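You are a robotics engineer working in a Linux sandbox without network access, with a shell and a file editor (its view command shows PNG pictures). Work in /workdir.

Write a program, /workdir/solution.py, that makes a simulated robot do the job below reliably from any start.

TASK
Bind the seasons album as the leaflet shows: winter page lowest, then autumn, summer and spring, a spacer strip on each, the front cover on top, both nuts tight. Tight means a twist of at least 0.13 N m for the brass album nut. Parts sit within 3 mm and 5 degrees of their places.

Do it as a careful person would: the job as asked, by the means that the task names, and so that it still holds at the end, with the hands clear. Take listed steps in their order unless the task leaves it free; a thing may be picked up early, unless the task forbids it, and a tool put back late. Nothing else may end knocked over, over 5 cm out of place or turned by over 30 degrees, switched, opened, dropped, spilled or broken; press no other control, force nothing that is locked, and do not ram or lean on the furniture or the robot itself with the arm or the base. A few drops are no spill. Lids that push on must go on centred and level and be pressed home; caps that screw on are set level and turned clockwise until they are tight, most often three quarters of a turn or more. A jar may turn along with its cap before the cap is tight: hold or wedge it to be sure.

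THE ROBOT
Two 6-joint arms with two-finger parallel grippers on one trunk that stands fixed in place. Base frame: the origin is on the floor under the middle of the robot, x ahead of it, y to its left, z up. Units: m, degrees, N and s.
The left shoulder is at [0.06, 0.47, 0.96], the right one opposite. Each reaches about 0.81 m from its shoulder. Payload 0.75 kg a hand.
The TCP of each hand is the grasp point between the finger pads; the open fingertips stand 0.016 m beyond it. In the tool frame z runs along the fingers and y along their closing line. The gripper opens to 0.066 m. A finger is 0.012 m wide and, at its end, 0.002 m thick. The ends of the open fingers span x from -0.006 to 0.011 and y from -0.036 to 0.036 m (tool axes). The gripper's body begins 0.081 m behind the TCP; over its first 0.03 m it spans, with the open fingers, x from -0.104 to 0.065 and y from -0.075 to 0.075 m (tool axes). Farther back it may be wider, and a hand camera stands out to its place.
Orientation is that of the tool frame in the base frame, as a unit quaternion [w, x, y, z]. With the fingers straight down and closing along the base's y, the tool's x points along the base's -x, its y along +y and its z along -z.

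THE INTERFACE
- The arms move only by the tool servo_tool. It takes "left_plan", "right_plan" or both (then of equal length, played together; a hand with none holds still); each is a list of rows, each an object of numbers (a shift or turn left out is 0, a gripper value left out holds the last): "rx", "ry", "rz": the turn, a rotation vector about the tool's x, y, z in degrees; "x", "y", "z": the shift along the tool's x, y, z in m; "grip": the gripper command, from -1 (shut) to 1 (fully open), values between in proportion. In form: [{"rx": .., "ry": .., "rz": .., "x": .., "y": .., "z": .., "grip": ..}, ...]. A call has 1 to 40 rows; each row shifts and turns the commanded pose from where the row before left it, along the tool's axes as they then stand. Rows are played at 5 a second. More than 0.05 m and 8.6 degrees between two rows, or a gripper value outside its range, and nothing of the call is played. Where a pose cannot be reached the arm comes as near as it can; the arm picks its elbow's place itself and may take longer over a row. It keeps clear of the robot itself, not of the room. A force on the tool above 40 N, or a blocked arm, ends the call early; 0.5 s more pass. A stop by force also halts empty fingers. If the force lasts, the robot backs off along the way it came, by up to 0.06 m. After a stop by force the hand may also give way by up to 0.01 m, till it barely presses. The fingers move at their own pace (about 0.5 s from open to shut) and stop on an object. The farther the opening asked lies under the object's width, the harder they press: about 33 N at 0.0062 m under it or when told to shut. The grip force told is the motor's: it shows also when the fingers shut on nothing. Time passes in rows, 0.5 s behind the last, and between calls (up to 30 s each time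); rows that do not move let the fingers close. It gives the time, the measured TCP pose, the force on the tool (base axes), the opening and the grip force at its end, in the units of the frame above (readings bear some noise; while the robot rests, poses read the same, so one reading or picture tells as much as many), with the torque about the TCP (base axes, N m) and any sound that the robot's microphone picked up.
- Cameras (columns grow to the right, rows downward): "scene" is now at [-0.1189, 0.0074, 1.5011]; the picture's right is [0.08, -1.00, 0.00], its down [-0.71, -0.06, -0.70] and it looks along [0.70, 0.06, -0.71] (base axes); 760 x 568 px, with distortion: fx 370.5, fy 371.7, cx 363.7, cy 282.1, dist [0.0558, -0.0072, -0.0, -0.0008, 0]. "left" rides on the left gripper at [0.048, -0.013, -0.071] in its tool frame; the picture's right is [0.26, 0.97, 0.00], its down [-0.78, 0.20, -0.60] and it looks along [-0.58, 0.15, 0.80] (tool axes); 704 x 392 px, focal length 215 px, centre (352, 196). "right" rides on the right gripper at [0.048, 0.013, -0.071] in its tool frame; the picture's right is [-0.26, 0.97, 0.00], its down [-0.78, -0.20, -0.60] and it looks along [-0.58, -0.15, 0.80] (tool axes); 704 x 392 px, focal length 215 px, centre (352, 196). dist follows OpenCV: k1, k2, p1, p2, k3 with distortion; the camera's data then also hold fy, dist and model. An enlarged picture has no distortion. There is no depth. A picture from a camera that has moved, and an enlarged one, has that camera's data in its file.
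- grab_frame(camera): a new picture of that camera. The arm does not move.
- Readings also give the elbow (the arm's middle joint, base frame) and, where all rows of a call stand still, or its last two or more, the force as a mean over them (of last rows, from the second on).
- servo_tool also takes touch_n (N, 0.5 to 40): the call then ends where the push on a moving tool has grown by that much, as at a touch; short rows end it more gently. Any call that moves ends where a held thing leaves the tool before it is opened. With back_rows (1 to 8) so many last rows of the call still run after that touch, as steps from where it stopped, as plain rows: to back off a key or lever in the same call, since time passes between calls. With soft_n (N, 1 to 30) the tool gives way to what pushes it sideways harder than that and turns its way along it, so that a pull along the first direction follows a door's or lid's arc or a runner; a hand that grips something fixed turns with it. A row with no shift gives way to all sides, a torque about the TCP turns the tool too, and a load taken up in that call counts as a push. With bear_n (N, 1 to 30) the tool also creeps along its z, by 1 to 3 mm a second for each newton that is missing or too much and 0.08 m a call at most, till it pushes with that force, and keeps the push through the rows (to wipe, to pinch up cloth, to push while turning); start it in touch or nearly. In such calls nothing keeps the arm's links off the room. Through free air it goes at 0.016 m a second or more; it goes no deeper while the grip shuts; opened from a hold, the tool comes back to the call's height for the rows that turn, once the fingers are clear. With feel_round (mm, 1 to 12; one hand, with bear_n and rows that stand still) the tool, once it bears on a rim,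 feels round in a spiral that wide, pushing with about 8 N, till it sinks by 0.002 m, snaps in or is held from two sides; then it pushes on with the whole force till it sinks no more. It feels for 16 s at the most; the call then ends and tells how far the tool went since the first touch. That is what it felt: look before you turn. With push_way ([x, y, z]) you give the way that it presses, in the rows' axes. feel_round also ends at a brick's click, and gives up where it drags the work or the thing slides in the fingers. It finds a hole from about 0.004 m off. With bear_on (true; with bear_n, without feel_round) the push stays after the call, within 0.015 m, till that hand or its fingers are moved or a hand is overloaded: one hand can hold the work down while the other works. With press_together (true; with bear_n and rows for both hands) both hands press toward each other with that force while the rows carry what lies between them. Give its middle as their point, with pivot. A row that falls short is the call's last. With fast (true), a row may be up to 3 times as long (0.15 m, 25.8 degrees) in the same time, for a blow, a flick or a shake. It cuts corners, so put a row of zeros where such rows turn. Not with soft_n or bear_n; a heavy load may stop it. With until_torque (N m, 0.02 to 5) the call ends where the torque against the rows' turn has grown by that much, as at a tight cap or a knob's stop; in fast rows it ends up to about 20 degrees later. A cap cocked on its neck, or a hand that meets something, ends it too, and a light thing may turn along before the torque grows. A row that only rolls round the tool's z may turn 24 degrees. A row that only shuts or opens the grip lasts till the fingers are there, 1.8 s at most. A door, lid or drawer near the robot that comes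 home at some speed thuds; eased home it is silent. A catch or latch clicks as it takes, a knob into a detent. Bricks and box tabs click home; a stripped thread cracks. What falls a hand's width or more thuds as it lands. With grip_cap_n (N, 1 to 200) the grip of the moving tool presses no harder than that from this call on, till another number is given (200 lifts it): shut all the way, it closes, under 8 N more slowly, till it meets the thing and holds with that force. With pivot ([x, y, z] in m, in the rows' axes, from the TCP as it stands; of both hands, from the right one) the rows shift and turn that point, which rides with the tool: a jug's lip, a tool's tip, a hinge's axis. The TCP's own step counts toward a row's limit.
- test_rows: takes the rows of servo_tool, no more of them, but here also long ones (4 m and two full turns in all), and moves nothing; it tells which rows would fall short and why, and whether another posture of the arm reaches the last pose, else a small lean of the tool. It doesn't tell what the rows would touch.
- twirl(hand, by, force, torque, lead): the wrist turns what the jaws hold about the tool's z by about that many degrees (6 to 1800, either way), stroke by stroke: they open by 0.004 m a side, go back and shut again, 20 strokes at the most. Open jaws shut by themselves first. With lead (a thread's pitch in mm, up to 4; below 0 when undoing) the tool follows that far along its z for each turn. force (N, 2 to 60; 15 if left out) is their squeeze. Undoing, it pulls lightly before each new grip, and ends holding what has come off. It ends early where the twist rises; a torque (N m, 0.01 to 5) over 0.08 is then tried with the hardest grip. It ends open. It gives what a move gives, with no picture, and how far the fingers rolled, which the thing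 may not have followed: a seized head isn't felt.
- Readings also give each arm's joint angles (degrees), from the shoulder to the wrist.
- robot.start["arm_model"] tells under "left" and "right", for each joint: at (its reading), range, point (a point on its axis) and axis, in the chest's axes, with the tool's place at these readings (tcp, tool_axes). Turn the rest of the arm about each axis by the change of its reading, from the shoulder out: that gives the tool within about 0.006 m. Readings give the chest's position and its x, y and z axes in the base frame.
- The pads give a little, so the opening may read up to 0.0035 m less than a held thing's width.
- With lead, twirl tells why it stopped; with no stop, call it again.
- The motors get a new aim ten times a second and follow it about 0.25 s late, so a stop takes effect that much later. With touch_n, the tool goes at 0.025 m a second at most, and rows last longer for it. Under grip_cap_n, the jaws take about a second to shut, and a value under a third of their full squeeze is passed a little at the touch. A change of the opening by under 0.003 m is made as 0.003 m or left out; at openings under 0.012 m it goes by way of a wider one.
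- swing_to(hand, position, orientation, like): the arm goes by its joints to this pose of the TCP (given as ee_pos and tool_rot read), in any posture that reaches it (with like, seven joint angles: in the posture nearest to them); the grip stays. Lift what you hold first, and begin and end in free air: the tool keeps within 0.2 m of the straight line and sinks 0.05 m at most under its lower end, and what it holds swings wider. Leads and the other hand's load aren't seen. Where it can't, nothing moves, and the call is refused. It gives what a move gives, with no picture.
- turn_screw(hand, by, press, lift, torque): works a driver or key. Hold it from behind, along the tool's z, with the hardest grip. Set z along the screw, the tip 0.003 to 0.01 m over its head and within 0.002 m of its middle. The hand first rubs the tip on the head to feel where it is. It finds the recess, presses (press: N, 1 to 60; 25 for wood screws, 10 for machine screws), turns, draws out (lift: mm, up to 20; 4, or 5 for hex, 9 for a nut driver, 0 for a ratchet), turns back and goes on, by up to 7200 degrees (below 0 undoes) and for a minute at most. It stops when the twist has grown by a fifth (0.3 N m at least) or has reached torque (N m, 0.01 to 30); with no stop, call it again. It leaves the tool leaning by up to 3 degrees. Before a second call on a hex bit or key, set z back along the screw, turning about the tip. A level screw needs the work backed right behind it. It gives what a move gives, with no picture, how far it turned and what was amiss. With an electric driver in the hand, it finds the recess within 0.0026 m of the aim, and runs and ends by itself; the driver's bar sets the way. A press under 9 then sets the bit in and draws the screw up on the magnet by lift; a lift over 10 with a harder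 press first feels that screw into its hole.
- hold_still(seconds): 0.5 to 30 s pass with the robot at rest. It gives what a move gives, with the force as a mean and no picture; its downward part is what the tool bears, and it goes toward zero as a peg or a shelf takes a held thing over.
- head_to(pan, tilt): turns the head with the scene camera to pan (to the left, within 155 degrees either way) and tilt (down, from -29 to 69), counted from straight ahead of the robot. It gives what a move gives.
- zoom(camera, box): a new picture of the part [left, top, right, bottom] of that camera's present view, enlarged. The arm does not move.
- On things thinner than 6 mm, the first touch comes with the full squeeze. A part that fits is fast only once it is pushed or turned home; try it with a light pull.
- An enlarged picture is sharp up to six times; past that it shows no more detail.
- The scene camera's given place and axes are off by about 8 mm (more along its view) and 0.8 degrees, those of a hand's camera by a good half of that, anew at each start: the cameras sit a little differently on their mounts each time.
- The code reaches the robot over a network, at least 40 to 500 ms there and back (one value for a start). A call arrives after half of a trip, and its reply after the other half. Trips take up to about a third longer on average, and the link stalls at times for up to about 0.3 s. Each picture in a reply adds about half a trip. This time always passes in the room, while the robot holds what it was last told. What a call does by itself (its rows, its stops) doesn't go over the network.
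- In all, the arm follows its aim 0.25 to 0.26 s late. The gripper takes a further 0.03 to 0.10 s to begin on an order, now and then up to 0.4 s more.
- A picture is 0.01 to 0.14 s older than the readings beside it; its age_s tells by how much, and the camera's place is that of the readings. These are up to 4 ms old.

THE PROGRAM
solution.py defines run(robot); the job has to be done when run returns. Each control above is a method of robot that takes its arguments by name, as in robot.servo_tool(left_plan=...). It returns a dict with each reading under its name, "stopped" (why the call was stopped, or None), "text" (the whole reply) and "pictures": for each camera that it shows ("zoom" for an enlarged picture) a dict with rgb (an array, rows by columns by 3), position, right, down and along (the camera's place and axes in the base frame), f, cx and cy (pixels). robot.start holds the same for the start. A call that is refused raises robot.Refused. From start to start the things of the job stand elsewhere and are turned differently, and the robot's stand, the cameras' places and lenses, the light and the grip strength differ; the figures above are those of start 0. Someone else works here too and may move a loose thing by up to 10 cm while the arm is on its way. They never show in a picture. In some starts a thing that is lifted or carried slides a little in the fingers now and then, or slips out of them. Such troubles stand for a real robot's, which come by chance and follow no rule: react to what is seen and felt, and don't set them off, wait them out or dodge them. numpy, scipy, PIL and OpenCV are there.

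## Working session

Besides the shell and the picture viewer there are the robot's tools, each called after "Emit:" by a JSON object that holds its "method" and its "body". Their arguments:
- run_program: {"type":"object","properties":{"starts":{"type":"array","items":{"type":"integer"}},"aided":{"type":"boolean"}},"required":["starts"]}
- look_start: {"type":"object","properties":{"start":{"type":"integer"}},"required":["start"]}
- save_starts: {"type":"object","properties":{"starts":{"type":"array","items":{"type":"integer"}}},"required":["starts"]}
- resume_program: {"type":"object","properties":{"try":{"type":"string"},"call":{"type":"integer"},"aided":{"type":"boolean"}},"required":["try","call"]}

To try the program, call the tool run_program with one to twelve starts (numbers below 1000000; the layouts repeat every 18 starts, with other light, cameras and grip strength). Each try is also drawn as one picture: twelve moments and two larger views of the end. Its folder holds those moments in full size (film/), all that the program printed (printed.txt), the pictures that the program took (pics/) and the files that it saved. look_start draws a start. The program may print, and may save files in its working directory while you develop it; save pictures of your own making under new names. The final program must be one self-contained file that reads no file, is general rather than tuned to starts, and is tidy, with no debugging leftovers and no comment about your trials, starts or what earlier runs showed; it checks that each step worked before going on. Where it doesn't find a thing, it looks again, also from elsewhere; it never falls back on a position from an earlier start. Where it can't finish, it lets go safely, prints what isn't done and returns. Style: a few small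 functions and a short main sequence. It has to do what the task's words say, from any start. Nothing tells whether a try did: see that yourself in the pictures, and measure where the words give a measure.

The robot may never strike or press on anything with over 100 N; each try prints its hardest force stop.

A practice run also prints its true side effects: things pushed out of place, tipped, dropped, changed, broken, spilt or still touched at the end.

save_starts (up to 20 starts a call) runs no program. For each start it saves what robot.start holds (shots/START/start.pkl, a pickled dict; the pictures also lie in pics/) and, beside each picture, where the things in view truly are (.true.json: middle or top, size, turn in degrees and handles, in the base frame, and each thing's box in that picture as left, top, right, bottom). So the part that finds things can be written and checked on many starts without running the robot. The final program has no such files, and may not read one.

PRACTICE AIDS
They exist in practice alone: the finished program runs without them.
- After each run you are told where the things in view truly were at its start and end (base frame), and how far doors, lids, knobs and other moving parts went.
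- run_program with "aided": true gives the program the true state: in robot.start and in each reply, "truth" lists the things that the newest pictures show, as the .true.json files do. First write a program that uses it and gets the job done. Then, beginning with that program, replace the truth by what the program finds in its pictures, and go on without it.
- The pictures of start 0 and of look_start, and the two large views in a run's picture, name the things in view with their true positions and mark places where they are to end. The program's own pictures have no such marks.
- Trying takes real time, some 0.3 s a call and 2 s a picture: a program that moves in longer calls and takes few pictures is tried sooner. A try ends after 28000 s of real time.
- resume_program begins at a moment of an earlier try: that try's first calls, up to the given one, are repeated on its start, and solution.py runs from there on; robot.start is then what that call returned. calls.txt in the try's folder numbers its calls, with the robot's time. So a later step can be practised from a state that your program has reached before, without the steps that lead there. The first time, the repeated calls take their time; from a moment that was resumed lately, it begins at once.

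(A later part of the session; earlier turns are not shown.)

Emit:
{"method": "run_program", "body": {"starts": [138,159,153,111,107,149,143,101,114,122,125,113]}}

```text
start 138: the program ran to its end; ended at 6 s after 7 calls; force stops 0; side effects: none; picture: runs/031_start138/film.png
truly, at the start (base frame, m): winter page middle [0.394, 0.385, 0.763], turned -90.0 degrees; spacer strip middle [0.506, -0.085, 0.753], turned -90.0 degrees; autumn page middle [0.506, 0.22, 0.763], turned -90.0 degrees; spacer strip middle [0.506, -0.14, 0.753], turned -90.0 degrees; summer page middle [0.506, 0.385, 0.763], turned -90.0 degrees; spacer strip middle [0.506, -0.195, 0.753], turned -90.0 degrees; spring page middle [0.394, -0.12, 0.763], turned -90.0 degrees; spacer strip middle [0.506, -0.25, 0.753], turned -90.0 degrees; album front cover middle [0.394, 0.22, 0.764], turned -90.0 degrees; brass album nut middle [0.406, -0.229, 0.754], turned -26.0 degrees; brass album nut middle [0.404, -0.3, 0.754], turned -90.0 degrees; ink pad middle [0.67, 0.47, 0.748], turned -90.0 degrees; album board middle [0.446, 0.05, 0.748], turned -90.0 degrees; album back cover middle [0.506, 0.05, 0.782], turned -90.0 degrees; album leaflet middle [0.674, 0.11, 0.876], turned -90.0 degrees; note card middle [0.617, 0.62, 0.741], turned -90.0 degrees
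truly, at the end (base frame, m): winter page middle [0.394, 0.385, 0.763], turned -90.0 degrees; spacer strip middle [0.506, -0.085, 0.753], turned -90.0 degrees; autumn page middle [0.506, 0.22, 0.763], turned -90.0 degrees; spacer strip middle [0.506, -0.14, 0.753], turned -90.0 degrees; summer page middle [0.506, 0.385, 0.763], turned -90.0 degrees; spacer strip middle [0.506, -0.195, 0.753], turned -90.0 degrees; spring page middle [0.394, -0.12, 0.763], turned -90.0 degrees; spacer strip middle [0.506, -0.25, 0.753], turned -90.0 degrees; album front cover middle [0.394, 0.22, 0.764], turned -90.0 degrees; brass album nut middle [0.406, -0.229, 0.754], turned -26.0 degrees; brass album nut middle [0.404, -0.3, 0.754], turned -90.0 degrees; half-made scrapbook page middle [0.44, -0.645, 0.74], its own corners [[0.356, -0.58, 0.74], [0.375, -0.729, 0.74], [0.524, -0.71, 0.74], [0.505, -0.561, 0.74]], 100% lying open; chipboard tag middle [0.595, -0.42, 0.8], turned -90.0 degrees; card offcut middle [0.375, 0.74, 0.741], turned -125.0 degrees; flat card middle [0.609, -0.59, 0.8], turned 0.0 degrees; chipboard tag middle [0.617, -0.42, 0.8], turned -90.0 degrees
0.41 0.72 0.215 [512.  50.] | 0.23 0.18 0.007 [512.  28.] | 0.22 0.23 0.011 [512.  70.] | 0.21 0.16 0.005 [532.  30.] | 
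back 0.70 11 loose cov0.84 str0.75 str0.75 spr0.74 str0.72 nut0.71 aut0.71 nut0.69 sum0.68 str0.66 win0.74

start 159: the program ran to its end; ended at 7 s after 7 calls; force stops 0; side effects: none; picture: runs/031_start159/film.png
truly, at the start (base frame, m): winter page middle [0.394, 0.335, 0.763], turned -90.0 degrees; spacer strip middle [0.506, -0.135, 0.753], turned -90.0 degrees; autumn page middle [0.506, 0.17, 0.763], turned -90.0 degrees; spacer strip middle [0.506, -0.19, 0.753], turned -90.0 degrees; summer page middle [0.506, 0.335, 0.763], turned -90.0 degrees; spacer strip middle [0.506, -0.245, 0.753], turned -90.0 degrees; spring page middle [0.394, -0.17, 0.763], turned -90.0 degrees; spacer strip middle [0.506, -0.3, 0.753], turned -90.0 degrees; album front cover middle [0.38, 0.139, 0.763], turned -1.0 degrees; brass album nut middle [0.404, -0.29, 0.754], turned -90.0 degrees; brass album nut middle [0.404, -0.35, 0.754], turned -90.0 degrees; album board middle [0.446, 0.0, 0.748], turned -90.0 degrees; album back cover middle [0.506, 0.0, 0.782], turned -90.0 degrees; album leaflet middle [0.674, 0.06, 0.876], turned -90.0 degrees
truly, at the end (base frame, m): winter page middle [0.394, 0.335, 0.763], turned -90.0 degrees; spacer strip middle [0.506, -0.135, 0.753], turned -90.0 degrees; autumn page middle [0.506, 0.17, 0.763], turned -90.0 degrees; spacer strip middle [0.506, -0.19, 0.753], turned -90.0 degrees; summer page middle [0.506, 0.335, 0.763], turned -90.0 degrees; spacer strip middle [0.506, -0.245, 0.753], turned -90.0 degrees; spring page middle [0.394, -0.17, 0.763], turned -90.0 degrees; spacer strip middle [0.506, -0.3, 0.753], turned -90.0 degrees; album front cover middle [0.38, 0.139, 0.763], turned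 -1.0 degrees; brass album nut middle [0.404, -0.29, 0.754], turned -90.0 degrees; brass album nut middle [0.404, -0.35, 0.754], turned -90.0 degrees; card offcut middle [0.375, 0.69, 0.741], turned -125.0 degrees; chipboard tag middle [0.594, -0.47, 0.8], turned -90.0 degrees; glitter jar middle [0.47, 0.71, 0.768], turned -80.0 degrees; half-made scrapbook page middle [0.44, -0.695, 0.74], its own corners [[0.356, -0.63, 0.74], [0.374, -0.779, 0.74], [0.523, -0.761, 0.74], [0.505, -0.612, 0.74]], 100% lying open; chipboard tag middle [0.616, -0.47, 0.8], turned -90.0 degrees
0.50 0.70 0.246 [502.  -2.] | 0.28 0.19 0.010 [502. -22.] | 0.27 0.16 0.007 [522. -22.] | 0.27 0.25 0.016 [502.  18.] | 
back 0.67 11 loose str0.81 cov0.76 spr0.75 sum0.73 str0.72 aut0.72 nut0.69 nut0.69 str0.68 str0.65 win0.76

start 153: the program ran to its end; ended at 7 s after 7 calls; force stops 0; side effects: none; picture: runs/031_start153/film.png
truly, at the start (base frame, m): winter page middle [0.394, 0.435, 0.763], turned -90.0 degrees; spacer strip middle [0.506, -0.035, 0.753], turned -90.0 degrees; autumn page middle [0.506, 0.27, 0.763], turned -90.0 degrees; spacer strip middle [0.506, -0.09, 0.753], turned -90.0 degrees; summer page middle [0.506, 0.435, 0.763], turned -90.0 degrees; spacer strip middle [0.506, -0.145, 0.753], turned -90.0 degrees; spring page middle [0.394, -0.07, 0.763], turned -90.0 degrees; spacer strip middle [0.512, -0.216, 0.753], turned -82.0 degrees; album front cover middle [0.394, 0.27, 0.764], turned -90.0 degrees; brass album nut middle [0.404, -0.19, 0.754], turned -90.0 degrees; brass album nut middle [0.42, -0.242, 0.754], turned -95.0 degrees; album board middle [0.446, 0.1, 0.748], turned -90.0 degrees; album back cover middle [0.506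, 0.1, 0.782], turned -90.0 degrees; word stamp middle [0.62, -0.13, 0.777], turned -90.0 degrees; album leaflet middle [0.674, 0.16, 0.876], turned -90.0 degrees; word stamp middle [0.62, -0.23, 0.777], turned -90.0 degrees
truly, at the end (base frame, m): winter page middle [0.394, 0.435, 0.763], turned -90.0 degrees; spacer strip middle [0.506, -0.035, 0.753], turned -90.0 degrees; autumn page middle [0.506, 0.27, 0.763], turned -90.0 degrees; spacer strip middle [0.506, -0.09, 0.753], turned -90.0 degrees; summer page middle [0.506, 0.435, 0.763], turned -90.0 degrees; spacer strip middle [0.506, -0.145, 0.753], turned -90.0 degrees; spring page middle [0.394, -0.07, 0.763], turned -90.0 degrees; spacer strip middle [0.512, -0.216, 0.753], turned -82.0 degrees; album front cover middle [0.394, 0.27, 0.764], turned -90.0 degrees; brass album nut middle [0.404, -0.19, 0.754], turned -90.0 degrees; brass album nut middle [0.42, -0.242, 0.754], turned -95.0 degrees; half-made scrapbook page middle [0.44, -0.595, 0.74], its own corners [[0.356, -0.53, 0.74], [0.374, -0.679, 0.74], [0.523, -0.661, 0.74], [0.505, -0.512, 0.74]], 100% lying open; flat card middle [0.609, -0.54, 0.8], turned 0.0 degrees; chipboard tag middle [0.594, -0.37, 0.8], turned -90.0 degrees; flat card middle [0.631, -0.54, 0.8], turned 0.0 degrees; chipboard tag middle [0.616, -0.37, 0.8], turned -90.0 degrees
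0.51 0.75 0.283 [502.  82.] | 0.36 0.26 0.025 [398. 254.] | 0.29 0.30 0.026 [502.  62.] | 0.29 0.27 0.021 [502. 102.] | 
back 0.72 11 loose nut0.76 nut0.74 aut0.71 spr0.70 cov0.70 str0.67 str0.64 sum0.63 str0.62 str0.60 win0.70

start 111: the program ran to its end; ended at 8 s after 7 calls; force stops 0; side effects: none; picture: runs/031_start111/film.png
truly, at the start (base frame, m): winter page middle [0.394, 0.285, 0.763], turned -90.0 degrees; spacer strip middle [0.506, -0.185, 0.753], turned -90.0 degrees; autumn page middle [0.506, 0.12, 0.763], turned -90.0 degrees; spacer strip middle [0.506, -0.24, 0.753], turned -90.0 degrees; summer page middle [0.506, 0.285, 0.763], turned -90.0 degrees; spacer strip middle [0.506, -0.295, 0.753], turned -90.0 degrees; spring page middle [0.394, -0.22, 0.763], turned -90.0 degrees; spacer strip middle [0.506, -0.35, 0.753], turned -90.0 degrees; album front cover middle [0.394, 0.12, 0.764], turned -90.0 degrees; brass album nut middle [0.404, -0.34, 0.754], turned -90.0 degrees; brass album nut middle [0.404, -0.4, 0.754], turned -90.0 degrees; album board middle [0.446, -0.05, 0.748], turned -90.0 degrees; album back cover middle [0.506, -0.05, 0.782], turned -90.0 degrees; album leaflet middle [0.674, 0.01, 0.876], turned -90.0 degrees; word stamp middle [0.62, -0.28, 0.777], turned -90.0 degrees; craft mat middle [0.67, -0.03, 0.741], turned -90.0 degrees
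truly, at the end (base frame, m): winter page middle [0.394, 0.285, 0.763], turned -90.0 degrees; spacer strip middle [0.506, -0.185, 0.753], turned -90.0 degrees; autumn page middle [0.506, 0.12, 0.763], turned -90.0 degrees; spacer strip middle [0.506, -0.24, 0.753], turned -90.0 degrees; summer page middle [0.506, 0.285, 0.763], turned -90.0 degrees; spacer strip middle [0.506, -0.295, 0.753], turned -90.0 degrees; spring page middle [0.394, -0.22, 0.763], turned -90.0 degrees; spacer strip middle [0.506, -0.35, 0.753], turned -90.0 degrees; album front cover middle [0.394, 0.12, 0.764], turned -90.0 degrees; brass album nut middle [0.404, -0.34, 0.754], turned -90.0 degrees; brass album nut middle [0.404, -0.4, 0.754], turned -90.0 degrees; card offcut middle [0.375, 0.64, 0.741], turned -125.0 degrees; glitter jar middle [0.47, 0.66, 0.768], turned -80.0 degrees; chipboard tag middle [0.594, -0.52, 0.8], turned -90.0 degrees; glue bottle middle [0.55, 0.65, 0.8], turned -110.0 degrees; chipboard tag middle [0.616, -0.52, 0.8], turned -90.0 degrees
0.54 0.75 0.302 [526. -62.] | 0.43 0.28 0.033 [418. 114.] | 0.36 0.23 0.019 [544. -38.] | 0.30 0.31 0.030 [526. -82.] | 
back 0.70 11 loose cov0.80 spr0.78 aut0.77 str0.74 str0.73 nut0.72 sum0.72 nut0.71 str0.64 str0.63 win0.81

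start 107: the program ran to its end; ended at 7 s after 7 calls; force stops 0; side effects: none; picture: runs/031_start107/film.png
truly, at the start (base frame, m): winter page middle [0.394, 0.435, 0.763], turned -90.0 degrees; spacer strip middle [0.506, -0.035, 0.753], turned -90.0 degrees; autumn page middle [0.506, 0.27, 0.763], turned -90.0 degrees; spacer strip middle [0.506, -0.09, 0.753], turned -90.0 degrees; summer page middle [0.506, 0.435, 0.763], turned -90.0 degrees; spacer strip middle [0.506, -0.145, 0.753], turned -90.0 degrees; spring page middle [0.394, -0.07, 0.763], turned -90.0 degrees; spacer strip middle [0.506, -0.2, 0.753], turned -90.0 degrees; album front cover middle [0.394, 0.27, 0.764], turned -90.0 degrees; brass album nut middle [0.404, -0.19, 0.754], turned -90.0 degrees; brass album nut middle [0.392, -0.259, 0.754], turned -179.0 degrees; album board middle [0.446, 0.1, 0.748], turned -90.0 degrees; album back cover middle [0.506, 0.1, 0.782], turned -90.0 degrees; word stamp middle [0.62, -0.13, 0.777], turned -90.0 degrees; album leaflet middle [0.674, 0.16, 0.876], turned -90.0 degrees; craft mat middle [0.67, 0.12, 0.741], turned -90.0 degrees
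truly, at the end (base frame, m): winter page middle [0.394, 0.435, 0.763], turned -90.0 degrees; spacer strip middle [0.506, -0.035, 0.753], turned -90.0 degrees; autumn page middle [0.506, 0.27, 0.763], turned -90.0 degrees; spacer strip middle [0.506, -0.09, 0.753], turned -90.0 degrees; summer page middle [0.506, 0.435, 0.763], turned -90.0 degrees; spacer strip middle [0.506, -0.145, 0.753], turned -90.0 degrees; spring page middle [0.394, -0.07, 0.763], turned -90.0 degrees; spacer strip middle [0.506, -0.2, 0.753], turned -90.0 degrees; album front cover middle [0.394, 0.27, 0.764], turned -90.0 degrees; brass album nut middle [0.404, -0.19, 0.754], turned -90.0 degrees; brass album nut middle [0.392, -0.259, 0.754], turned -179.0 degrees; half-made scrapbook page middle [0.44, -0.595, 0.74], its own corners [[0.356, -0.53, 0.74], [0.374, -0.679, 0.74], [0.523, -0.661, 0.74], [0.505, -0.512, 0.74]], 100% lying open; flat card middle [0.609, -0.54, 0.8], turned 0.0 degrees; chipboard tag middle [0.594, -0.37, 0.8], turned -90.0 degrees; flat card middle [0.631, -0.54, 0.8], turned 0.0 degrees; chipboard tag middle [0.616, -0.37, 0.8], turned -90.0 degrees
0.67 0.74 0.367 [518.  82.] | 0.41 0.33 0.044 [518.  62.] | 0.39 0.32 0.041 [518. 102.] | 0.34 0.17 0.010 [518.  42.] | 
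back 0.73 11 loose str0.77 spr0.77 str0.74 str0.72 nut0.72 str0.71 nut0.69 cov0.66 aut0.66 sum0.58 win0.68

start 149: the program ran to its end; ended at 8 s after 7 calls; force stops 0; side effects: none; picture: runs/031_start149/film.png
truly, at the start (base frame, m): winter page middle [0.394, 0.485, 0.763], turned -90.0 degrees; spacer strip middle [0.506, 0.015, 0.753], turned -90.0 degrees; autumn page middle [0.506, 0.32, 0.763], turned -90.0 degrees; spacer strip middle [0.506, -0.04, 0.753], turned -90.0 degrees; summer page middle [0.506, 0.485, 0.763], turned -90.0 degrees; spacer strip middle [0.506, -0.095, 0.753], turned -90.0 degrees; spring page middle [0.394, -0.02, 0.763], turned -90.0 degrees; spacer strip middle [0.506, -0.15, 0.753], turned -90.0 degrees; album front cover middle [0.394, 0.32, 0.764], turned -90.0 degrees; brass album nut middle [0.404, -0.14, 0.754], turned -90.0 degrees; brass album nut middle [0.407, -0.177, 0.754], turned -90.0 degrees; half-made scrapbook page middle [0.44, -0.545, 0.74], its own corners [[0.356, -0.48, 0.74], [0.375, -0.629, 0.74], [0.524, -0.61, 0.74], [0.505, -0.461, 0.74]], 100% lying open; flat card middle [0.609, -0.49, 0.8], turned 0.0 degrees; flat card middle [0.631, -0.49, 0.8], turned 0.0 degrees; flat card middle [0.647, -0.49, 0.8], turned -180.0 degrees; flat card middle [0.675, -0.49, 0.8], turned 0.0 degrees
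truly, at the end (base frame, m): winter page middle [0.394, 0.485, 0.763], turned -90.0 degrees; spacer strip middle [0.506, 0.015, 0.753], turned -90.0 degrees; autumn page middle [0.506, 0.32, 0.763], turned -90.0 degrees; spacer strip middle [0.506, -0.04, 0.753], turned -90.0 degrees; summer page middle [0.506, 0.485, 0.763], turned -90.0 degrees; spacer strip middle [0.506, -0.095, 0.753], turned -90.0 degrees; spring page middle [0.394, -0.02, 0.763], turned -90.0 degrees; spacer strip middle [0.506, -0.15, 0.753], turned -90.0 degrees; album front cover middle [0.394, 0.32, 0.764], turned -90.0 degrees; brass album nut middle [0.404, -0.14, 0.754], turned -90.0 degrees; brass album nut middle [0.407, -0.177, 0.754], turned -90.0 degrees; half-made scrapbook page middle [0.44, -0.545, 0.74], its own corners [[0.356, -0.48, 0.74], [0.375, -0.629, 0.74], [0.524, -0.61, 0.74], [0.505, -0.461, 0.74]], 100% lying open; flat card middle [0.609, -0.49, 0.8], turned 0.0 degrees; flat card middle [0.631, -0.49, 0.8], turned 0.0 degrees; chipboard tag middle [0.595, -0.32, 0.8], turned -90.0 degrees; flat card middle [0.647, -0.49, 0.8], turned -180.0 degrees
0.60 0.73 0.318 [504. 152.] | 0.36 0.31 0.033 [504. 132.] | 0.35 0.27 0.025 [504. 172.] | 0.31 0.30 0.028 [398. 328.] | 
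back 0.66 11 loose nut0.78 aut0.77 nut0.75 spr0.73 cov0.72 str0.69 str0.66 sum0.65 str0.65 str0.63 win0.77

start 143: the program ran to its end; ended at 6 s after 7 calls; force stops 0; side effects: none; picture: runs/031_start143/film.png
truly, at the start (base frame, m): winter page middle [0.394, 0.435, 0.763], turned -90.0 degrees; spacer strip middle [0.506, -0.035, 0.753], turned -90.0 degrees; autumn page middle [0.506, 0.27, 0.763], turned -90.0 degrees; spacer strip middle [0.506, -0.09, 0.753], turned -90.0 degrees; summer page middle [0.506, 0.435, 0.763], turned -90.0 degrees; spacer strip middle [0.506, -0.145, 0.753], turned -90.0 degrees; spring page middle [0.394, -0.07, 0.763], turned -90.0 degrees; spacer strip middle [0.506, -0.2, 0.753], turned -90.0 degrees; album front cover middle [0.394, 0.27, 0.764], turned -90.0 degrees; brass album nut middle [0.404, -0.19, 0.754], turned -90.0 degrees; brass album nut middle [0.392, -0.259, 0.754], turned -179.0 degrees; album board middle [0.446, 0.1, 0.748], turned -90.0 degrees; album back cover middle [0.506, 0.1, 0.782], turned -90.0 degrees; word stamp middle [0.62, -0.13, 0.777], turned -90.0 degrees; album leaflet middle [0.674, 0.16, 0.876], turned -90.0 degrees; craft mat middle [0.67, 0.12, 0.741], turned -90.0 degrees
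truly, at the end (base frame, m): winter page middle [0.394, 0.435, 0.763], turned -90.0 degrees; spacer strip middle [0.506, -0.035, 0.753], turned -90.0 degrees; autumn page middle [0.506, 0.27, 0.763], turned -90.0 degrees; spacer strip middle [0.506, -0.09, 0.753], turned -90.0 degrees; summer page middle [0.506, 0.435, 0.763], turned -90.0 degrees; spacer strip middle [0.506, -0.145, 0.753], turned -90.0 degrees; spring page middle [0.394, -0.07, 0.763], turned -90.0 degrees; spacer strip middle [0.506, -0.2, 0.753], turned -90.0 degrees; album front cover middle [0.394, 0.27, 0.764], turned -90.0 degrees; brass album nut middle [0.404, -0.19, 0.754], turned -90.0 degrees; brass album nut middle [0.392, -0.259, 0.754], turned -179.0 degrees; half-made scrapbook page middle [0.44, -0.595, 0.74], its own corners [[0.356, -0.53, 0.74], [0.374, -0.679, 0.74], [0.523, -0.661, 0.74], [0.505, -0.512, 0.74]], 100% lying open; flat card middle [0.609, -0.54, 0.8], turned 0.0 degrees; chipboard tag middle [0.594, -0.37, 0.8], turned -90.0 degrees; flat card middle [0.631, -0.54, 0.8], turned 0.0 degrees; chipboard tag middle [0.616, -0.37, 0.8], turned -90.0 degrees
0.60 0.72 0.308 [524.  88.] | 0.34 0.34 0.040 [526.  68.] | 0.33 0.25 0.022 [524. 108.] | 0.31 0.13 0.005 [506.  68.] | 
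back 0.70 11 loose cov0.79 spr0.76 aut0.75 nut0.74 str0.73 str0.73 nut0.72 str0.71 str0.69 sum0.66 win0.70

start 101: the program ran to its end; ended at 6 s after 7 calls; force stops 0; side effects: none; picture: runs/031_start101/film.png
truly, at the start (base frame, m): winter page middle [0.444, 0.285, 0.763], turned -90.0 degrees; spacer strip middle [0.556, -0.185, 0.753], turned -90.0 degrees; autumn page middle [0.556, 0.12, 0.763], turned -90.0 degrees; spacer strip middle [0.556, -0.24, 0.753], turned -90.0 degrees; summer page middle [0.556, 0.285, 0.763], turned -90.0 degrees; spacer strip middle [0.556, -0.295, 0.753], turned -90.0 degrees; spring page middle [0.444, -0.22, 0.763], turned -90.0 degrees; spacer strip middle [0.556, -0.35, 0.753], turned -90.0 degrees; album front cover middle [0.444, 0.12, 0.764], turned -90.0 degrees; brass album nut middle [0.454, -0.34, 0.754], turned -90.0 degrees; brass album nut middle [0.454, -0.4, 0.754], turned -90.0 degrees; album board middle [0.496, -0.05, 0.748], turned -90.0 degrees; album back cover middle [0.556, -0.05, 0.782], turned -90.0 degrees; album leaflet middle [0.724, 0.01, 0.876], turned -90.0 degrees
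truly, at the end (base frame, m): winter page middle [0.444, 0.285, 0.763], turned -90.0 degrees; spacer strip middle [0.556, -0.185, 0.753], turned -90.0 degrees; autumn page middle [0.556, 0.12, 0.763], turned -90.0 degrees; spacer strip middle [0.556, -0.24, 0.753], turned -90.0 degrees; summer page middle [0.556, 0.285, 0.763], turned -90.0 degrees; spacer strip middle [0.556, -0.295, 0.753], turned -90.0 degrees; spring page middle [0.444, -0.22, 0.763], turned -90.0 degrees; spacer strip middle [0.556, -0.35, 0.753], turned -90.0 degrees; album front cover middle [0.444, 0.12, 0.764], turned -90.0 degrees; brass album nut middle [0.454, -0.34, 0.754], turned -90.0 degrees; brass album nut middle [0.454, -0.4, 0.754], turned -90.0 degrees; card offcut middle [0.425, 0.64, 0.741], turned -125.0 degrees; glitter jar middle [0.52, 0.66, 0.768], turned -80.0 degrees; glue bottle middle [0.6, 0.65, 0.8], turned -110.0 degrees; chipboard tag middle [0.644, -0.52, 0.8], turned -90.0 degrees; half-made scrapbook page middle [0.49, -0.745, 0.74], its own corners [[0.406, -0.68, 0.74], [0.424, -0.829, 0.74], [0.573, -0.811, 0.74], [0.555, -0.662, 0.74]], 100% lying open
0.60 0.72 0.310 [538. -44.] | 0.32 0.24 0.018 [538. -64.] | 0.31 0.26 0.021 [538. -24.] | 0.29 0.16 0.008 [558. -64.] | 
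back 0.69 11 loose cov0.80 aut0.74 str0.73 spr0.73 sum0.71 str0.70 nut0.68 str0.68 nut0.66 str0.65 win0.74

start 114: the program ran to its end; ended at 7 s after 7 calls; force stops 0; side effects: none; picture: runs/031_start114/film.png
truly, at the start (base frame, m): winter page middle [0.344, 0.285, 0.763], turned -90.0 degrees; spacer strip middle [0.456, -0.185, 0.753], turned -90.0 degrees; autumn page middle [0.456, 0.12, 0.763], turned -90.0 degrees; spacer strip middle [0.456, -0.24, 0.753], turned -90.0 degrees; summer page middle [0.456, 0.285, 0.763], turned -90.0 degrees; spacer strip middle [0.456, -0.295, 0.753], turned -90.0 degrees; spring page middle [0.344, -0.22, 0.763], turned -90.0 degrees; spacer strip middle [0.456, -0.35, 0.753], turned -90.0 degrees; album front cover middle [0.344, 0.12, 0.764], turned -90.0 degrees; brass album nut middle [0.354, -0.34, 0.754], turned -90.0 degrees; brass album nut middle [0.354, -0.4, 0.754], turned -90.0 degrees; album board middle [0.396, -0.05, 0.748], turned -90.0 degrees; album back cover middle [0.456, -0.05, 0.782], turned -90.0 degrees; album leaflet middle [0.624, 0.01, 0.876], turned -90.0 degrees; ink pad middle [0.62, 0.37, 0.748], turned -90.0 degrees; craft mat middle [0.62, -0.03, 0.741], turned -90.0 degrees
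truly, at the end (base frame, m): winter page middle [0.344, 0.285, 0.763], turned -90.0 degrees; spacer strip middle [0.456, -0.185, 0.753], turned -90.0 degrees; autumn page middle [0.456, 0.12, 0.763], turned -90.0 degrees; spacer strip middle [0.456, -0.24, 0.753], turned -90.0 degrees; summer page middle [0.456, 0.285, 0.763], turned -90.0 degrees; spacer strip middle [0.456, -0.295, 0.753], turned -90.0 degrees; spring page middle [0.344, -0.22, 0.763], turned -90.0 degrees; spacer strip middle [0.456, -0.35, 0.753], turned -90.0 degrees; album front cover middle [0.344, 0.12, 0.764], turned -90.0 degrees; brass album nut middle [0.354, -0.34, 0.754], turned -90.0 degrees; brass album nut middle [0.354, -0.4, 0.754], turned -90.0 degrees; card offcut middle [0.325, 0.64, 0.741], turned -125.0 degrees; glitter jar middle [0.42, 0.66, 0.768], turned -80.0 degrees; chipboard tag middle [0.544, -0.52, 0.8], turned -90.0 degrees; glue bottle middle [0.5, 0.65, 0.8], turned -110.0 degrees; chipboard tag middle [0.566, -0.52, 0.8], turned -90.0 degrees
0.71 0.77 0.419 [462. -50.] | 0.40 0.32 0.039 [462. -70.] | 0.38 0.37 0.052 [462. -30.] | 0.36 0.28 0.028 [358. 128.] | 
back 0.70 11 loose cov0.82 str0.81 str0.80 spr0.77 str0.74 aut0.74 nut0.73 str0.73 sum0.71 nut0.68 win0.79

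start 122: the program ran to its end; ended at 7 s after 7 calls; force stops 0; side effects: none; picture: runs/031_start122/film.png
truly, at the start (base frame, m): winter page middle [0.444, 0.435, 0.763], turned -90.0 degrees; spacer strip middle [0.556, -0.035, 0.753], turned -90.0 degrees; autumn page middle [0.556, 0.27, 0.763], turned -90.0 degrees; spacer strip middle [0.556, -0.09, 0.753], turned -90.0 degrees; summer page middle [0.556, 0.435, 0.763], turned -90.0 degrees; spacer strip middle [0.556, -0.145, 0.753], turned -90.0 degrees; spring page middle [0.444, -0.07, 0.763], turned -90.0 degrees; spacer strip middle [0.54, -0.189, 0.753], turned 92.0 degrees; album front cover middle [0.444, 0.27, 0.764], turned -90.0 degrees; brass album nut middle [0.461, -0.166, 0.754], turned -50.0 degrees; brass album nut middle [0.465, -0.209, 0.754], turned 50.0 degrees; album board middle [0.496, 0.1, 0.748], turned -90.0 degrees; album back cover middle [0.556, 0.1, 0.782], turned -90.0 degrees; word stamp middle [0.67, -0.13, 0.777], turned -90.0 degrees; ink pad middle [0.72, 0.52, 0.748], turned -90.0 degrees; album leaflet middle [0.724, 0.16, 0.876], turned -90.0 degrees
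truly, at the end (base frame, m): winter page middle [0.444, 0.435, 0.763], turned -90.0 degrees; spacer strip middle [0.556, -0.035, 0.753], turned -90.0 degrees; autumn page middle [0.556, 0.27, 0.763], turned -90.0 degrees; spacer strip middle [0.556, -0.09, 0.753], turned -90.0 degrees; summer page middle [0.556, 0.435, 0.763], turned -90.0 degrees; spacer strip middle [0.556, -0.145, 0.753], turned -90.0 degrees; spring page middle [0.444, -0.07, 0.763], turned -90.0 degrees; spacer strip middle [0.54, -0.189, 0.753], turned 92.0 degrees; album front cover middle [0.444, 0.27, 0.764], turned -90.0 degrees; brass album nut middle [0.461, -0.166, 0.754], turned -50.0 degrees; brass album nut middle [0.465, -0.209, 0.754], turned 50.0 degrees; half-made scrapbook page middle [0.49, -0.595, 0.74], its own corners [[0.406, -0.53, 0.74], [0.424, -0.679, 0.74], [0.573, -0.661, 0.74], [0.555, -0.512, 0.74]], 100% lying open; flat card middle [0.659, -0.54, 0.8], turned 0.0 degrees; card offcut middle [0.425, 0.79, 0.741], turned -125.0 degrees; chipboard tag middle [0.644, -0.37, 0.8], turned -90.0 degrees
0.71 0.75 0.393 [542.  92.] | 0.44 0.36 0.056 [542.  72.] | 0.41 0.25 0.026 [542. 112.] | 0.37 0.27 0.027 [438. 264.] | 
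back 0.72 11 loose cov0.81 aut0.81 str0.79 str0.79 str0.78 spr0.77 str0.73 nut0.71 sum0.69 nut0.68 win0.71

start 125: the program ran to its end; ended at 7 s after 7 calls; force stops 0; side effects: none; picture: runs/031_start125/film.png
truly, at the start (base frame, m): winter page middle [0.394, 0.435, 0.763], turned -90.0 degrees; spacer strip middle [0.506, -0.035, 0.753], turned -90.0 degrees; autumn page middle [0.506, 0.27, 0.763], turned -90.0 degrees; spacer strip middle [0.506, -0.09, 0.753], turned -90.0 degrees; summer page middle [0.506, 0.435, 0.763], turned -90.0 degrees; spacer strip middle [0.506, -0.145, 0.753], turned -90.0 degrees; spring page middle [0.394, -0.07, 0.763], turned -90.0 degrees; spacer strip middle [0.506, -0.2, 0.753], turned -90.0 degrees; album front cover middle [0.394, 0.27, 0.764], turned -90.0 degrees; brass album nut middle [0.404, -0.19, 0.754], turned -90.0 degrees; brass album nut middle [0.392, -0.259, 0.754], turned -179.0 degrees; album board middle [0.446, 0.1, 0.748], turned -90.0 degrees; album back cover middle [0.506, 0.1, 0.782], turned -90.0 degrees; word stamp middle [0.62, -0.13, 0.777], turned -90.0 degrees; album leaflet middle [0.674, 0.16, 0.876], turned -90.0 degrees; craft mat middle [0.67, 0.12, 0.741], turned -90.0 degrees
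truly, at the end (base frame, m): winter page middle [0.394, 0.435, 0.763], turned -90.0 degrees; spacer strip middle [0.506, -0.035, 0.753], turned -90.0 degrees; autumn page middle [0.506, 0.27, 0.763], turned -90.0 degrees; spacer strip middle [0.506, -0.09, 0.753], turned -90.0 degrees; summer page middle [0.506, 0.435, 0.763], turned -90.0 degrees; spacer strip middle [0.506, -0.145, 0.753], turned -90.0 degrees; spring page middle [0.394, -0.07, 0.763], turned -90.0 degrees; spacer strip middle [0.506, -0.2, 0.753], turned -90.0 degrees; album front cover middle [0.394, 0.27, 0.764], turned -90.0 degrees; brass album nut middle [0.404, -0.19, 0.754], turned -90.0 degrees; brass album nut middle [0.392, -0.259, 0.754], turned -179.0 degrees; half-made scrapbook page middle [0.44, -0.595, 0.74], its own corners [[0.356, -0.53, 0.74], [0.374, -0.679, 0.74], [0.523, -0.661, 0.74], [0.505, -0.512, 0.74]], 100% lying open; flat card middle [0.609, -0.54, 0.8], turned 0.0 degrees; chipboard tag middle [0.594, -0.37, 0.8], turned -90.0 degrees; flat card middle [0.631, -0.54, 0.8], turned 0.0 degrees; chipboard tag middle [0.616, -0.37, 0.8], turned -90.0 degrees
0.66 0.71 0.335 [524.  98.] | 0.38 0.35 0.046 [524.  78.] | 0.37 0.28 0.029 [524. 118.] | 0.32 0.12 0.005 [544.  78.] | 
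back 0.71 11 loose str0.84 cov0.83 str0.83 str0.81 str0.75 spr0.75 aut0.73 nut0.70 nut0.67 sum0.66 win0.75

start 113: the program ran to its end; ended at 8 s after 7 calls; force stops 0; side effects: none; picture: runs/031_start113/film.png
truly, at the start (base frame, m): winter page middle [0.394, 0.485, 0.763], turned -90.0 degrees; spacer strip middle [0.506, 0.015, 0.753], turned -90.0 degrees; autumn page middle [0.506, 0.32, 0.763], turned -90.0 degrees; spacer strip middle [0.506, -0.04, 0.753], turned -90.0 degrees; summer page middle [0.506, 0.485, 0.763], turned -90.0 degrees; spacer strip middle [0.506, -0.095, 0.753], turned -90.0 degrees; spring page middle [0.394, -0.02, 0.763], turned -90.0 degrees; spacer strip middle [0.506, -0.15, 0.753], turned -90.0 degrees; album front cover middle [0.394, 0.32, 0.764], turned -90.0 degrees; brass album nut middle [0.404, -0.14, 0.754], turned -90.0 degrees; brass album nut middle [0.407, -0.177, 0.754], turned -90.0 degrees; album board middle [0.446, 0.15, 0.748], turned -90.0 degrees; album back cover middle [0.506, 0.15, 0.782], turned -90.0 degrees; album leaflet middle [0.674, 0.21, 0.876], turned -90.0 degrees; word stamp middle [0.62, -0.08, 0.777], turned -90.0 degrees
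truly, at the end (base frame, m): winter page middle [0.394, 0.485, 0.763], turned -90.0 degrees; spacer strip middle [0.506, 0.015, 0.753], turned -90.0 degrees; autumn page middle [0.506, 0.32, 0.763], turned -90.0 degrees; spacer strip middle [0.506, -0.04, 0.753], turned -90.0 degrees; summer page middle [0.506, 0.485, 0.763], turned -90.0 degrees; spacer strip middle [0.506, -0.095, 0.753], turned -90.0 degrees; spring page middle [0.394, -0.02, 0.763], turned -90.0 degrees; spacer strip middle [0.506, -0.15, 0.753], turned -90.0 degrees; album front cover middle [0.394, 0.32, 0.764], turned -90.0 degrees; brass album nut middle [0.404, -0.14, 0.754], turned -90.0 degrees; brass album nut middle [0.407, -0.177, 0.754], turned -90.0 degrees; half-made scrapbook page middle [0.44, -0.545, 0.74], its own corners [[0.356, -0.48, 0.74], [0.374, -0.629, 0.74], [0.523, -0.611, 0.74], [0.505, -0.462, 0.74]], 100% lying open; flat card middle [0.609, -0.49, 0.8], turned 0.0 degrees; flat card middle [0.631, -0.49, 0.8], turned 0.0 degrees; chipboard tag middle [0.594, -0.32, 0.8], turned -90.0 degrees; flat card middle [0.647, -0.49, 0.8], turned 180.0 degrees
0.59 0.73 0.314 [526. 162.] | 0.34 0.32 0.036 [526. 142.] | 0.34 0.28 0.026 [526. 182.] | 0.33 0.13 0.006 [546. 142.] | 
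back 0.74 11 loose cov0.82 str0.81 str0.80 str0.80 spr0.79 aut0.76 str0.74 sum0.73 nut0.73 nut0.72 win0.74
```

```bash
cd /workdir && ./mk.sh kin.py dev.py vis.py arm.py cal.py plan.py job.py; for f in kin vis arm cal plan job; do cp $f.py old/${f}_032.py; done; df -h /workdir | tail -1
```

```text
1266 solution.py
/dev/vda        252G  3.2G   78G   4% /
```

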